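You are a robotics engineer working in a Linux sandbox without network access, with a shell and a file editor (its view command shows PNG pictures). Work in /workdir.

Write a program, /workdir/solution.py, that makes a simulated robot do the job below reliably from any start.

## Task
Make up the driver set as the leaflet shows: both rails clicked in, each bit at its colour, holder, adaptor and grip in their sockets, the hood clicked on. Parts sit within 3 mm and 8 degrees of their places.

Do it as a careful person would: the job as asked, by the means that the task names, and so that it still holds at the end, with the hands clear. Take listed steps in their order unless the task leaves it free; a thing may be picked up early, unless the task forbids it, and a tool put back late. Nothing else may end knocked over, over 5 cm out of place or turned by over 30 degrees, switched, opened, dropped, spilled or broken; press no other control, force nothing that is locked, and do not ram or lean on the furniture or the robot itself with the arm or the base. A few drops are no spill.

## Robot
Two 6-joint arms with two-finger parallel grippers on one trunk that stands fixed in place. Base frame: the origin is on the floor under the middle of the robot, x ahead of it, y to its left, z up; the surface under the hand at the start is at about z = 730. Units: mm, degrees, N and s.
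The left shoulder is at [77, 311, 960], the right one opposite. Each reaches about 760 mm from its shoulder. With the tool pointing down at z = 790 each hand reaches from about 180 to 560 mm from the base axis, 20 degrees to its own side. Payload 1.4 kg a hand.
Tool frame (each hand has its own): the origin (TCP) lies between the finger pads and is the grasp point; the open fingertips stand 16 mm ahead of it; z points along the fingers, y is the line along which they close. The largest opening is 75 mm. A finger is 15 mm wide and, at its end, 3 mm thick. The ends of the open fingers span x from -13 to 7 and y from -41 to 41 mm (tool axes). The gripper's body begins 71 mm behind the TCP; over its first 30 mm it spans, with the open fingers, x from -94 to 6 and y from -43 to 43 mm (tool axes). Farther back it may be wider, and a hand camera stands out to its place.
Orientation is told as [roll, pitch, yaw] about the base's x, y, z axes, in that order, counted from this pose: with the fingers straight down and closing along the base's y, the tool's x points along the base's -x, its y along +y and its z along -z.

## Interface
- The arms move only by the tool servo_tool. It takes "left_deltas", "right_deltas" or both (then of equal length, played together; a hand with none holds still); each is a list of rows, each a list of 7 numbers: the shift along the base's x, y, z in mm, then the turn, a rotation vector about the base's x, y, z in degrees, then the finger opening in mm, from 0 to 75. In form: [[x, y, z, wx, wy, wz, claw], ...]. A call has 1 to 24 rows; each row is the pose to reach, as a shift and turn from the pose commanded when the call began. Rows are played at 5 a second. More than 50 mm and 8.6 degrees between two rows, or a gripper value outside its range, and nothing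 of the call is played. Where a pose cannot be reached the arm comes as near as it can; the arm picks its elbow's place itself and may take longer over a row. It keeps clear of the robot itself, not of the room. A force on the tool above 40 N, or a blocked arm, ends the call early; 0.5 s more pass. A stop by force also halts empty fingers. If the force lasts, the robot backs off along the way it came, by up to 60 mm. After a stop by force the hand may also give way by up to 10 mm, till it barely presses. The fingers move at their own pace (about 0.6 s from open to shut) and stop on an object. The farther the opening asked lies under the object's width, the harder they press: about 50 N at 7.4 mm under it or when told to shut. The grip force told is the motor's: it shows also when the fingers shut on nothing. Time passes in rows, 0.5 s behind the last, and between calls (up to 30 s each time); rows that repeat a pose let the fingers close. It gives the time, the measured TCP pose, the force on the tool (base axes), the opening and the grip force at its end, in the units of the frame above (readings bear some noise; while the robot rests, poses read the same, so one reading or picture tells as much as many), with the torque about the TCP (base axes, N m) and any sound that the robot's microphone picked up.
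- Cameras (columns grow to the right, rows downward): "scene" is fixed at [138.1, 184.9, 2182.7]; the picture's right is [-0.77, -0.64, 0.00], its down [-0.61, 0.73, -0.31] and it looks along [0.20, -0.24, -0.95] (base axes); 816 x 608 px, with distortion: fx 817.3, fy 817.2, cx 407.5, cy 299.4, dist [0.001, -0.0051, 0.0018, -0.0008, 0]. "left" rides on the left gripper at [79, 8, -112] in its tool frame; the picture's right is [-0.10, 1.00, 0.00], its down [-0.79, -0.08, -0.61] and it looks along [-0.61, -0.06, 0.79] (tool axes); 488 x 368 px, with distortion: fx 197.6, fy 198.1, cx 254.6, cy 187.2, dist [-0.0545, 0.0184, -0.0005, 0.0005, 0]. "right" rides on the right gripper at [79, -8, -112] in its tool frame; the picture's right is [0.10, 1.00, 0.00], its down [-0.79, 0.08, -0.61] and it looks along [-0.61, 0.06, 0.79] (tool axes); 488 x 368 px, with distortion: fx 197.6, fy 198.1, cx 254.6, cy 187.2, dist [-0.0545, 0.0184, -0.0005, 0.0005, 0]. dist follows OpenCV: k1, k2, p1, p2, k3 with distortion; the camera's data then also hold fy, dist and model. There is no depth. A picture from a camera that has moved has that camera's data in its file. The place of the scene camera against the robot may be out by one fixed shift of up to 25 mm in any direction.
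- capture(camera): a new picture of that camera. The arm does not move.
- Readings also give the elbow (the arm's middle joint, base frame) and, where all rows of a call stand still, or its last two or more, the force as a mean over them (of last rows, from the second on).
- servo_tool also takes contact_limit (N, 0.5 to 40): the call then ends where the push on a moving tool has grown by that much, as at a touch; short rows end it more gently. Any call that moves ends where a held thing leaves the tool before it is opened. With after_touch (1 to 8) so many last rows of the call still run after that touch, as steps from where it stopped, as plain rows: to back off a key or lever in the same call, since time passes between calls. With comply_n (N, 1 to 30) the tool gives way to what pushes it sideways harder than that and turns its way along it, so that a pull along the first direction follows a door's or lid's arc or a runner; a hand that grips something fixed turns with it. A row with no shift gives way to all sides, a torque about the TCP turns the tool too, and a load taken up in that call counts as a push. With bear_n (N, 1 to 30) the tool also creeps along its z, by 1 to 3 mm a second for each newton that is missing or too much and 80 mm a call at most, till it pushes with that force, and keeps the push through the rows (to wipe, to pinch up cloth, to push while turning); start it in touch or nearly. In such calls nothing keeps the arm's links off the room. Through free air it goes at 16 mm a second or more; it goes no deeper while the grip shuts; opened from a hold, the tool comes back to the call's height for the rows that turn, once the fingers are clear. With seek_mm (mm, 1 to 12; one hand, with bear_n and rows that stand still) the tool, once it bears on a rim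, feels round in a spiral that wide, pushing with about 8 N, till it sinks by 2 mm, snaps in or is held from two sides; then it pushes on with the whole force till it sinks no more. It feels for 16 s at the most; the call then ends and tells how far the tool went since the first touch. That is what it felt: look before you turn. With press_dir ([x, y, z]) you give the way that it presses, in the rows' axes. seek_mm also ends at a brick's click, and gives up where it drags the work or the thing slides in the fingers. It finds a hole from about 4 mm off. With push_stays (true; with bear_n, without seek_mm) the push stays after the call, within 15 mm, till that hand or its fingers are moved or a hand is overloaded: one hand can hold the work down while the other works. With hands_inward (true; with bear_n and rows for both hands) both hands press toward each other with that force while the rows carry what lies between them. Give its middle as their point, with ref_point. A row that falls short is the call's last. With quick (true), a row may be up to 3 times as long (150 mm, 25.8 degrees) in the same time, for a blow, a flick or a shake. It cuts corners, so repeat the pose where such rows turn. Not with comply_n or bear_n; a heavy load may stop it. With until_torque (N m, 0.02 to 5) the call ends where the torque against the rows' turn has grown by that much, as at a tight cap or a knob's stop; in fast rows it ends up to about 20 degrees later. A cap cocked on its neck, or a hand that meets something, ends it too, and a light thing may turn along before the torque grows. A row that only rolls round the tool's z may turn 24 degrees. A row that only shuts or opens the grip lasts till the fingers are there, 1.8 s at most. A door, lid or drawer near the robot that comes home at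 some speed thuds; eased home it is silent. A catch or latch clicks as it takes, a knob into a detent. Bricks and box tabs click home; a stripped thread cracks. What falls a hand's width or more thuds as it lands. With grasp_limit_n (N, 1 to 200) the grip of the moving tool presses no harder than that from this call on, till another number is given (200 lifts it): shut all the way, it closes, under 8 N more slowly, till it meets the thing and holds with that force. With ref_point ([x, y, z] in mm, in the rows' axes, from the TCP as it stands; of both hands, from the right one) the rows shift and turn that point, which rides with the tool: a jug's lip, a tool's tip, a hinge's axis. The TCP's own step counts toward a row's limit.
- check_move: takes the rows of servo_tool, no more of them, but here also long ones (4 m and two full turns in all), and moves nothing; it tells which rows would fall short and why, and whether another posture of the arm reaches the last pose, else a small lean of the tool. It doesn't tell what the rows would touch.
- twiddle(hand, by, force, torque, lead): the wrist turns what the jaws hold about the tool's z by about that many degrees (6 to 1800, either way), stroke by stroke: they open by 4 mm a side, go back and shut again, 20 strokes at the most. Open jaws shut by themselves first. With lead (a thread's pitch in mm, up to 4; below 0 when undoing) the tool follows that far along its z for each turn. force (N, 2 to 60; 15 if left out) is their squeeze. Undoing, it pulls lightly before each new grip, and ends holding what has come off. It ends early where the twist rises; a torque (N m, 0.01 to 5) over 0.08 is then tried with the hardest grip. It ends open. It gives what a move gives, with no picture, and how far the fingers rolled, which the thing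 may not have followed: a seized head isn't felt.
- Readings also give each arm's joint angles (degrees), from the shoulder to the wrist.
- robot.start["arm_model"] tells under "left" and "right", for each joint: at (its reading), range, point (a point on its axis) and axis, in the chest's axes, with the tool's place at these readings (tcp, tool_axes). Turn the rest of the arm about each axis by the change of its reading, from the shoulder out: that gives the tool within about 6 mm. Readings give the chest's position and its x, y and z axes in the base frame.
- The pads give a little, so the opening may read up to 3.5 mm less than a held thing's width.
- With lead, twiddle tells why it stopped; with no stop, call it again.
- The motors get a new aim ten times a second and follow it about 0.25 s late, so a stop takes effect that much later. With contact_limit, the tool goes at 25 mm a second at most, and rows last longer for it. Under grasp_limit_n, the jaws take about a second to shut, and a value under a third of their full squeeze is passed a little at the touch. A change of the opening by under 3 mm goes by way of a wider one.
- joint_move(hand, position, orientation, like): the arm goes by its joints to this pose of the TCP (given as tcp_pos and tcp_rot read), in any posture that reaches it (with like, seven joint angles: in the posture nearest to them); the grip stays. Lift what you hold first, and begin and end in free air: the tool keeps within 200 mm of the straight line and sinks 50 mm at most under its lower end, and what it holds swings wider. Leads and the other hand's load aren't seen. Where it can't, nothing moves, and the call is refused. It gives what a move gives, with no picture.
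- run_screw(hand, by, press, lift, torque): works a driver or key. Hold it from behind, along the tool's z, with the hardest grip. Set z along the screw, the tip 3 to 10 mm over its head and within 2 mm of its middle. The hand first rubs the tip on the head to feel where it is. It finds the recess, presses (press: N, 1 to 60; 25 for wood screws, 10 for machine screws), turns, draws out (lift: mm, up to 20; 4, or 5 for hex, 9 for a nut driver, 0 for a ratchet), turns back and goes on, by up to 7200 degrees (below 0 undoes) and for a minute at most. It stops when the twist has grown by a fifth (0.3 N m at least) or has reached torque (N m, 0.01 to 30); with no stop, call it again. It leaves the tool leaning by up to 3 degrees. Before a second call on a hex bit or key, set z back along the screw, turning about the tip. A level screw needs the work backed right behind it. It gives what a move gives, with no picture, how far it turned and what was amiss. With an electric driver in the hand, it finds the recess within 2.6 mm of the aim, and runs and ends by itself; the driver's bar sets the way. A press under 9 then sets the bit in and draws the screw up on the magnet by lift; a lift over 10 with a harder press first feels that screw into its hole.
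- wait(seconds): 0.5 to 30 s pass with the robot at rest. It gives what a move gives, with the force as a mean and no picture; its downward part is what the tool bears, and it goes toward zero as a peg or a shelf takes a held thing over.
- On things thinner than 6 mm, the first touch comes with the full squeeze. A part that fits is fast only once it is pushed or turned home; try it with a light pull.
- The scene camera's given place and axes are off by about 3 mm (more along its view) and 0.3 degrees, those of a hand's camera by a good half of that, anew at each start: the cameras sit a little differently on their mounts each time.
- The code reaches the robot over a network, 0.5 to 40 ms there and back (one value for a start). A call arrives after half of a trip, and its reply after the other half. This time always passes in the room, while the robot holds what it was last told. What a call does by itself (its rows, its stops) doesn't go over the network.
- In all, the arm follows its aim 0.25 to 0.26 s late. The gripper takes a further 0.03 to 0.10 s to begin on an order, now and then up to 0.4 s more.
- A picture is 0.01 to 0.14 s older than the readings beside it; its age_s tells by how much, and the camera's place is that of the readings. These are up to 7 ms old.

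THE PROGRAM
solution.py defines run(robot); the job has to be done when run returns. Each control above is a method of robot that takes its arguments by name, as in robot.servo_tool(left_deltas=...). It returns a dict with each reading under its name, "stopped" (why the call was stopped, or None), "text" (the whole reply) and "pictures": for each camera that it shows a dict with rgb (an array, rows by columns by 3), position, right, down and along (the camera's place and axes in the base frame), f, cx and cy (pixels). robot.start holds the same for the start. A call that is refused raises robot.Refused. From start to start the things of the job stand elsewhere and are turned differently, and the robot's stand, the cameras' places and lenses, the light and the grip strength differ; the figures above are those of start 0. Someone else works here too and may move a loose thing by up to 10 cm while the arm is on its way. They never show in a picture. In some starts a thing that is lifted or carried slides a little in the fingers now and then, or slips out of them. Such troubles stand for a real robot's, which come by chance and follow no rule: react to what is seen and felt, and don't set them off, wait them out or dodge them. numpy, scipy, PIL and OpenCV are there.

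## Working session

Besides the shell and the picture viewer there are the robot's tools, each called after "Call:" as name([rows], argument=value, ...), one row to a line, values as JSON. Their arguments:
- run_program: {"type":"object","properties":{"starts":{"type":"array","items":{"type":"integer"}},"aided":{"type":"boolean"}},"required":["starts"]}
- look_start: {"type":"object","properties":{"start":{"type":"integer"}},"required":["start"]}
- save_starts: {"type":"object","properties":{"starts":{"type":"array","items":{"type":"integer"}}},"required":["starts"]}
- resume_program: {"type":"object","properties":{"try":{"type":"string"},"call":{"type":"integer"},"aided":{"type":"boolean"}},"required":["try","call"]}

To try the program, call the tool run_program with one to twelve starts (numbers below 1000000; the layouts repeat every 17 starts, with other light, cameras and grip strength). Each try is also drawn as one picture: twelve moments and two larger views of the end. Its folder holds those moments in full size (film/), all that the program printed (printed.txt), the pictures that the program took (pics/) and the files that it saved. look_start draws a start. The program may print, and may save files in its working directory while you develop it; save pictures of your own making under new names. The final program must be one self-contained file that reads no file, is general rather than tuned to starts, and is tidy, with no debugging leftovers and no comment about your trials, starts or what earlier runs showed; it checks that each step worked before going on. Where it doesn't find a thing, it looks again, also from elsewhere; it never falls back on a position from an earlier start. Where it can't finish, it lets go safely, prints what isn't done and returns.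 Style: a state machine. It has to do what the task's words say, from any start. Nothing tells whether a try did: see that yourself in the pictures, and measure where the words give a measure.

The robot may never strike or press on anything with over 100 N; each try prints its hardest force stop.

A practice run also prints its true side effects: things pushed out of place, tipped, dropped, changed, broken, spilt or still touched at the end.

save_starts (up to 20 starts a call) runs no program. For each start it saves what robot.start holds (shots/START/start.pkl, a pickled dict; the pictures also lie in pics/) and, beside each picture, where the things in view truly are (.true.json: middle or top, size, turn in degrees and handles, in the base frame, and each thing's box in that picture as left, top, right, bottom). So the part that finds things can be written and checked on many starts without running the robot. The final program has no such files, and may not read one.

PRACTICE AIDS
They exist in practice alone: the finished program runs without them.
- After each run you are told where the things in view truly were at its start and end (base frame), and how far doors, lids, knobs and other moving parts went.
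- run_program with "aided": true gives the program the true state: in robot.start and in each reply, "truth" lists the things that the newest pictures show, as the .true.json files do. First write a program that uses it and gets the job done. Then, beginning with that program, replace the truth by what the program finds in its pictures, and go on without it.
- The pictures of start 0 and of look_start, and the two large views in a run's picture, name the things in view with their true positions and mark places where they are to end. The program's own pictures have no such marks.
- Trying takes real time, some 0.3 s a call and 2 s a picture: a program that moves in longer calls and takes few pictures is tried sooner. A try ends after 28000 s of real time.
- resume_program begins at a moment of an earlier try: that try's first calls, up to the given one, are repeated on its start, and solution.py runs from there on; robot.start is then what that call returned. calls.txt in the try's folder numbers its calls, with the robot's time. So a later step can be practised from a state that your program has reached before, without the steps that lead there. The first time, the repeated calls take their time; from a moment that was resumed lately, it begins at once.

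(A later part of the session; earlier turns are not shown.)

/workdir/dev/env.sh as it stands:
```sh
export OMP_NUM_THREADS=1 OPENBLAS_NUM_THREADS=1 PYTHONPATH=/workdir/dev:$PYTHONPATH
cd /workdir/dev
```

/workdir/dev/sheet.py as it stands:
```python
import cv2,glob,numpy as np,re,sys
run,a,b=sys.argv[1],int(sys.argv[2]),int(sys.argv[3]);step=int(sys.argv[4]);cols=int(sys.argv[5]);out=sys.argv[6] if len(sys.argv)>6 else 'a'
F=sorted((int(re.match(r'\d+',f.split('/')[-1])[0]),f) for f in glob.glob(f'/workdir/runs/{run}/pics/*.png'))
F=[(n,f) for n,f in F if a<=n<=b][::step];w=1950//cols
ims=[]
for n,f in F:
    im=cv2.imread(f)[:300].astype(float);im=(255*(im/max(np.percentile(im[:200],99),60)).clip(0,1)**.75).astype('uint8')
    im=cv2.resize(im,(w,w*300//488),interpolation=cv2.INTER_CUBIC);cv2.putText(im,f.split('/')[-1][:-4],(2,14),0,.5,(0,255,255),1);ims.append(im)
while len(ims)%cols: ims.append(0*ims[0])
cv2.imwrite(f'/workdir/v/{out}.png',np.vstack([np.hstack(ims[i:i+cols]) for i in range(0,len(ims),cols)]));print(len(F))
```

View /workdir/v/ends.png

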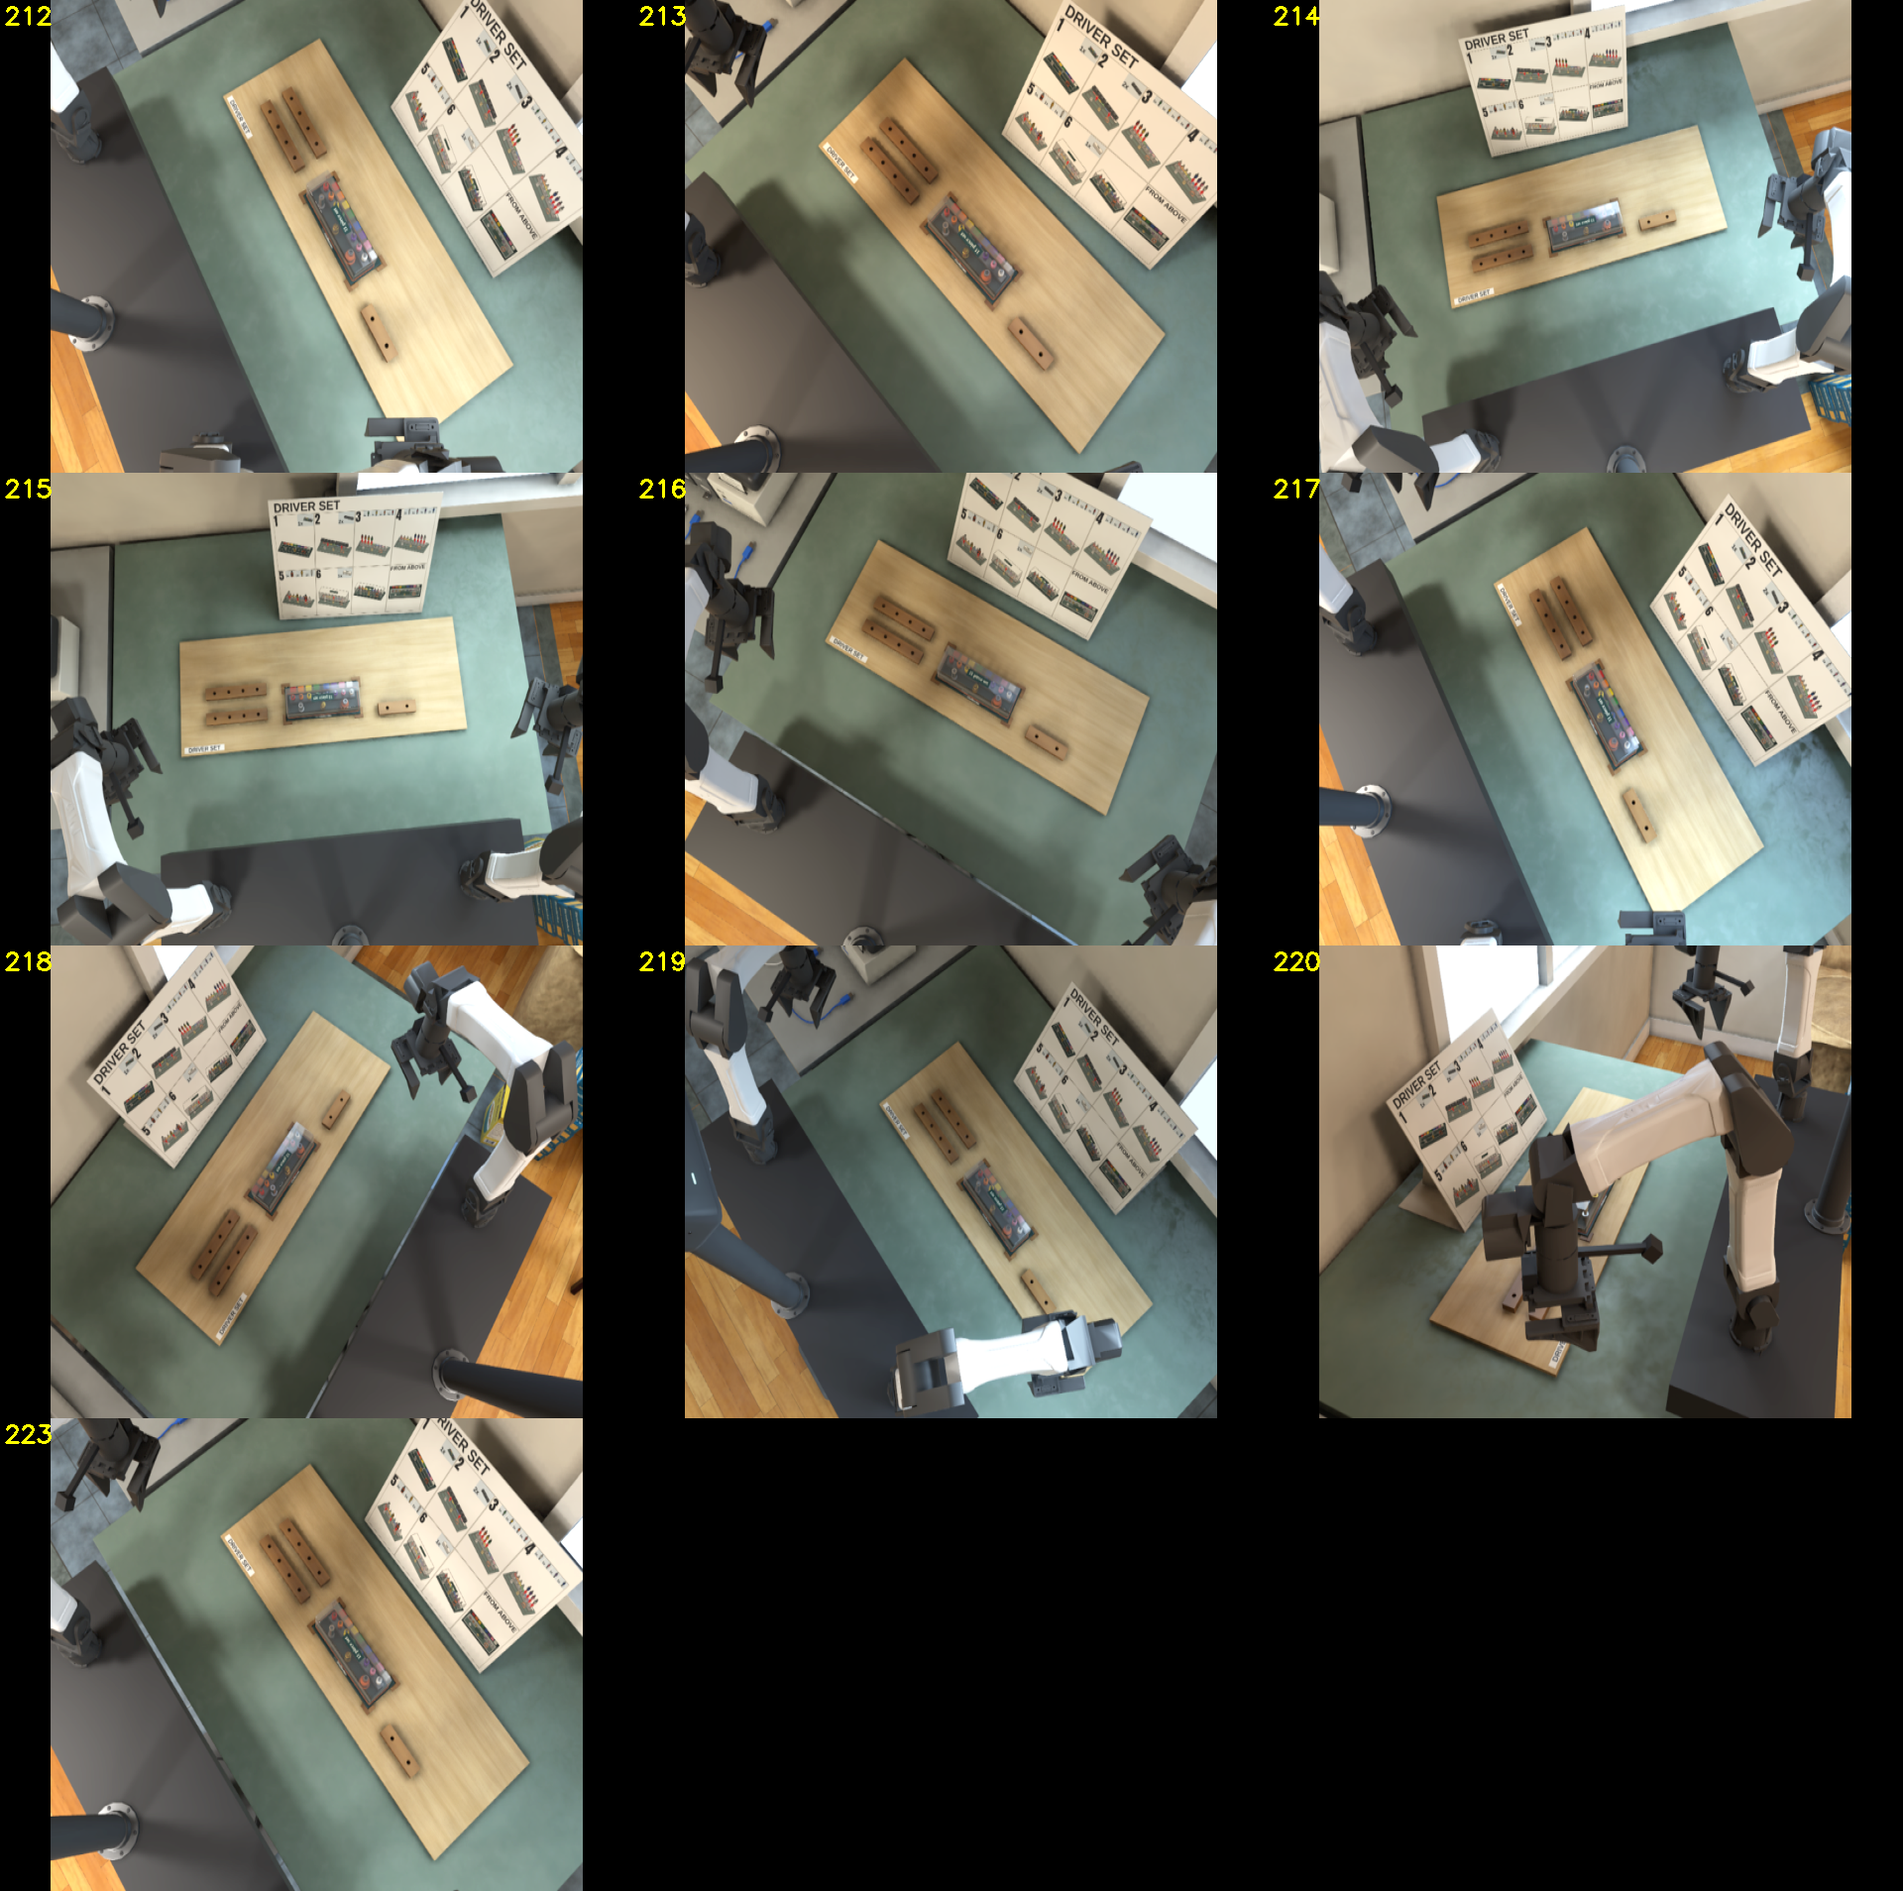

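```bash
. /workdir/dev/env.sh; python3 sheet.py 048_start218 30 620 2 9 a; python3 sheet.py 048_start219 30 620 2 9 b
```

```text
86
81
```

View /workdir/v/a.png

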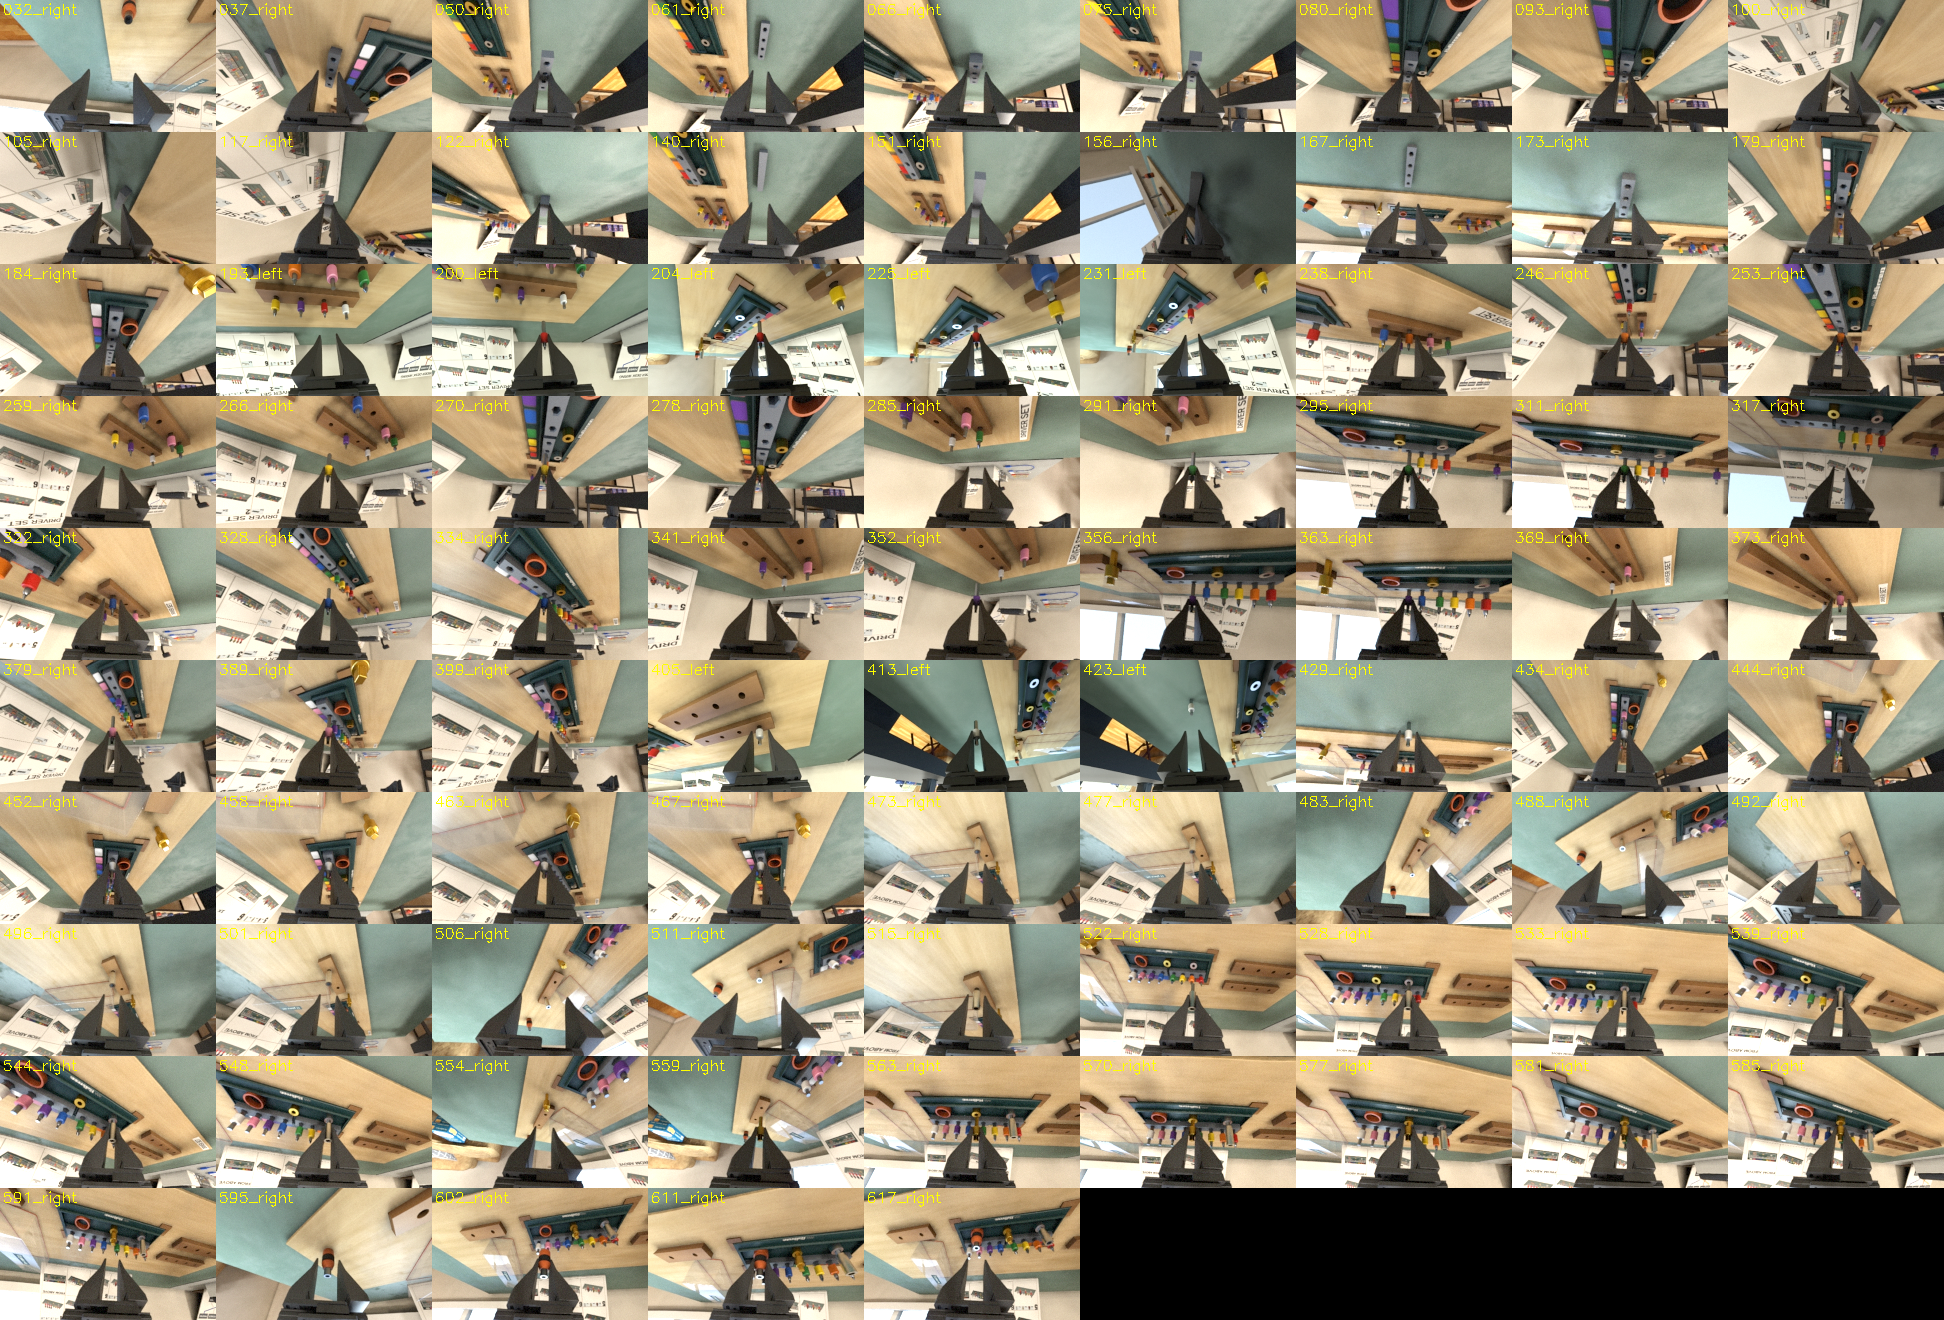

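View /workdir/v/b.png

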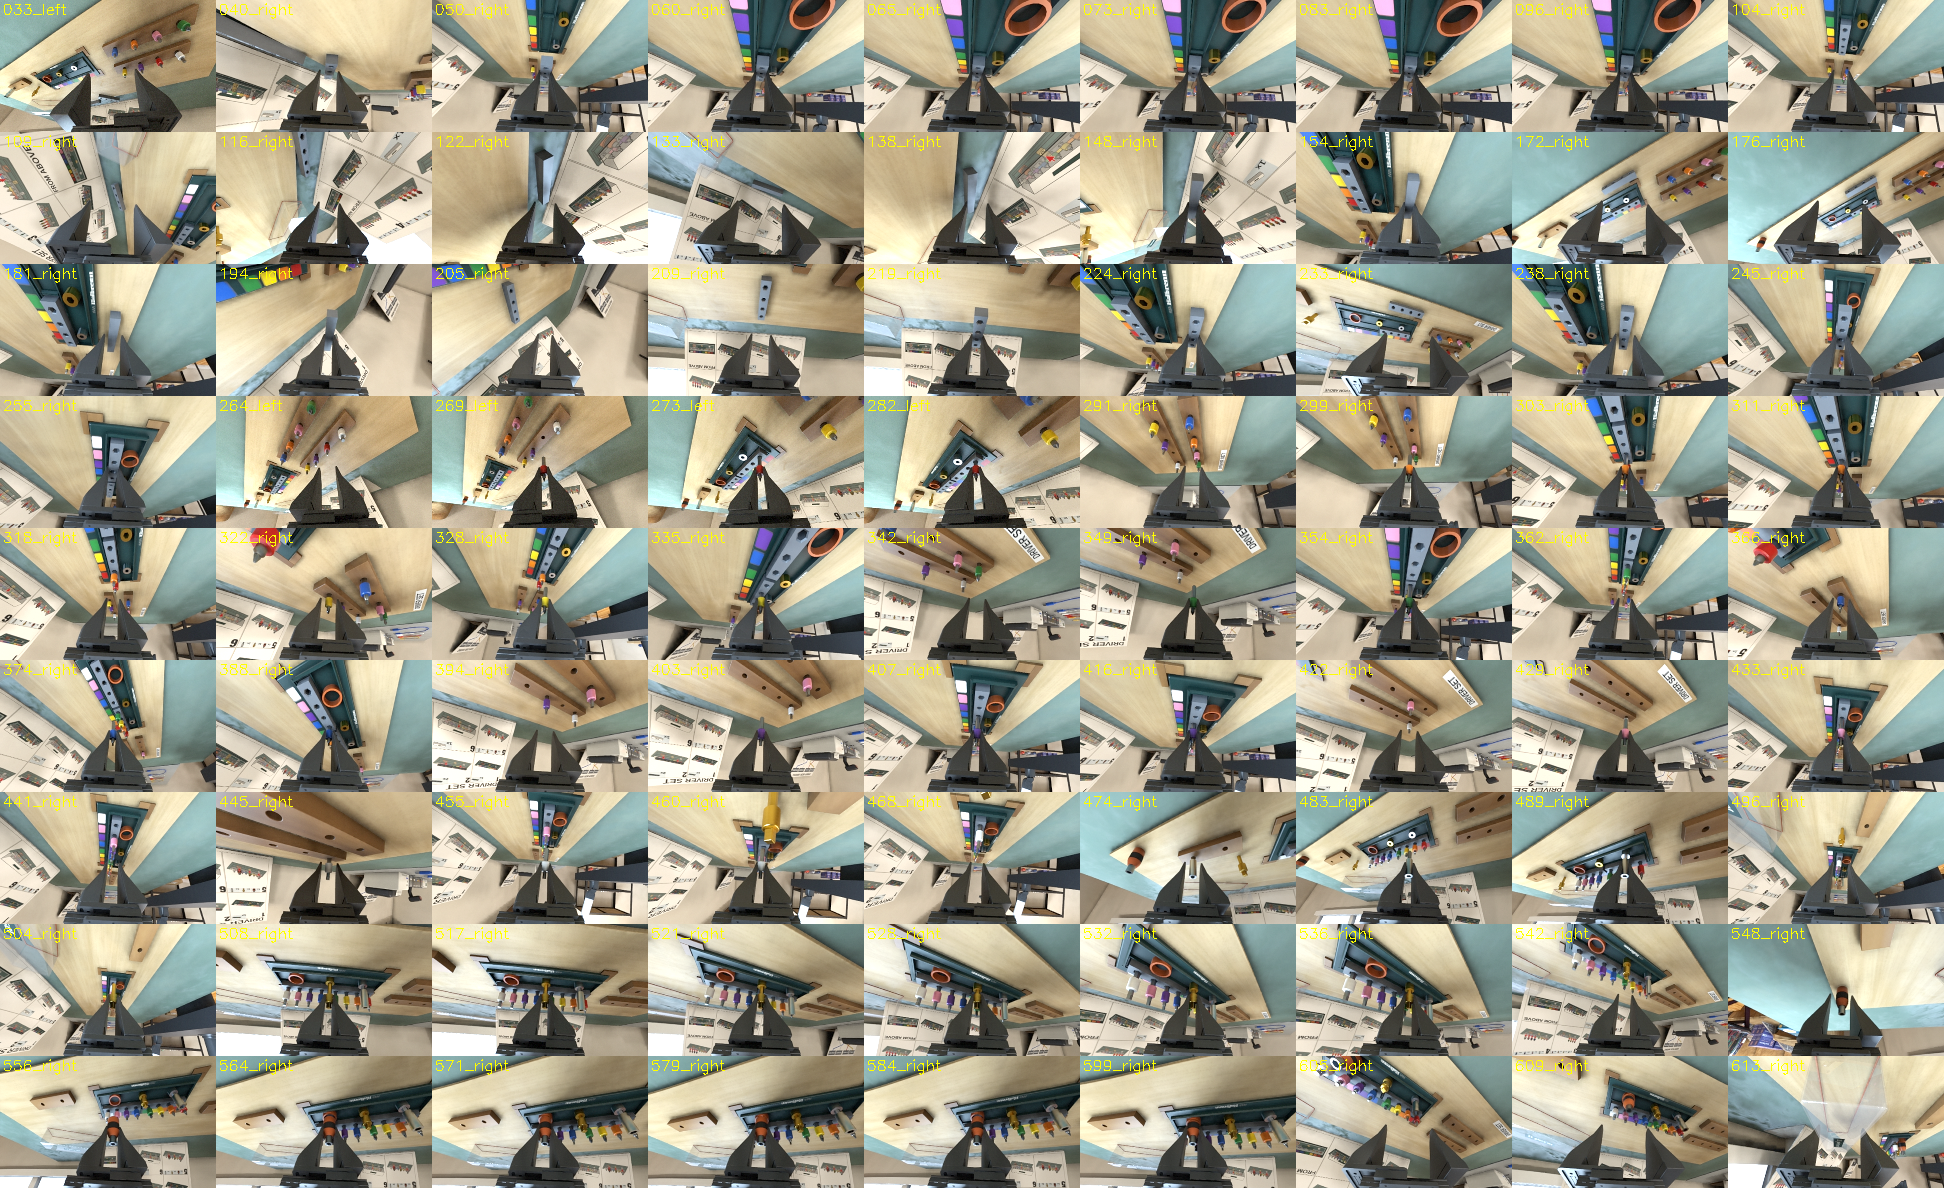

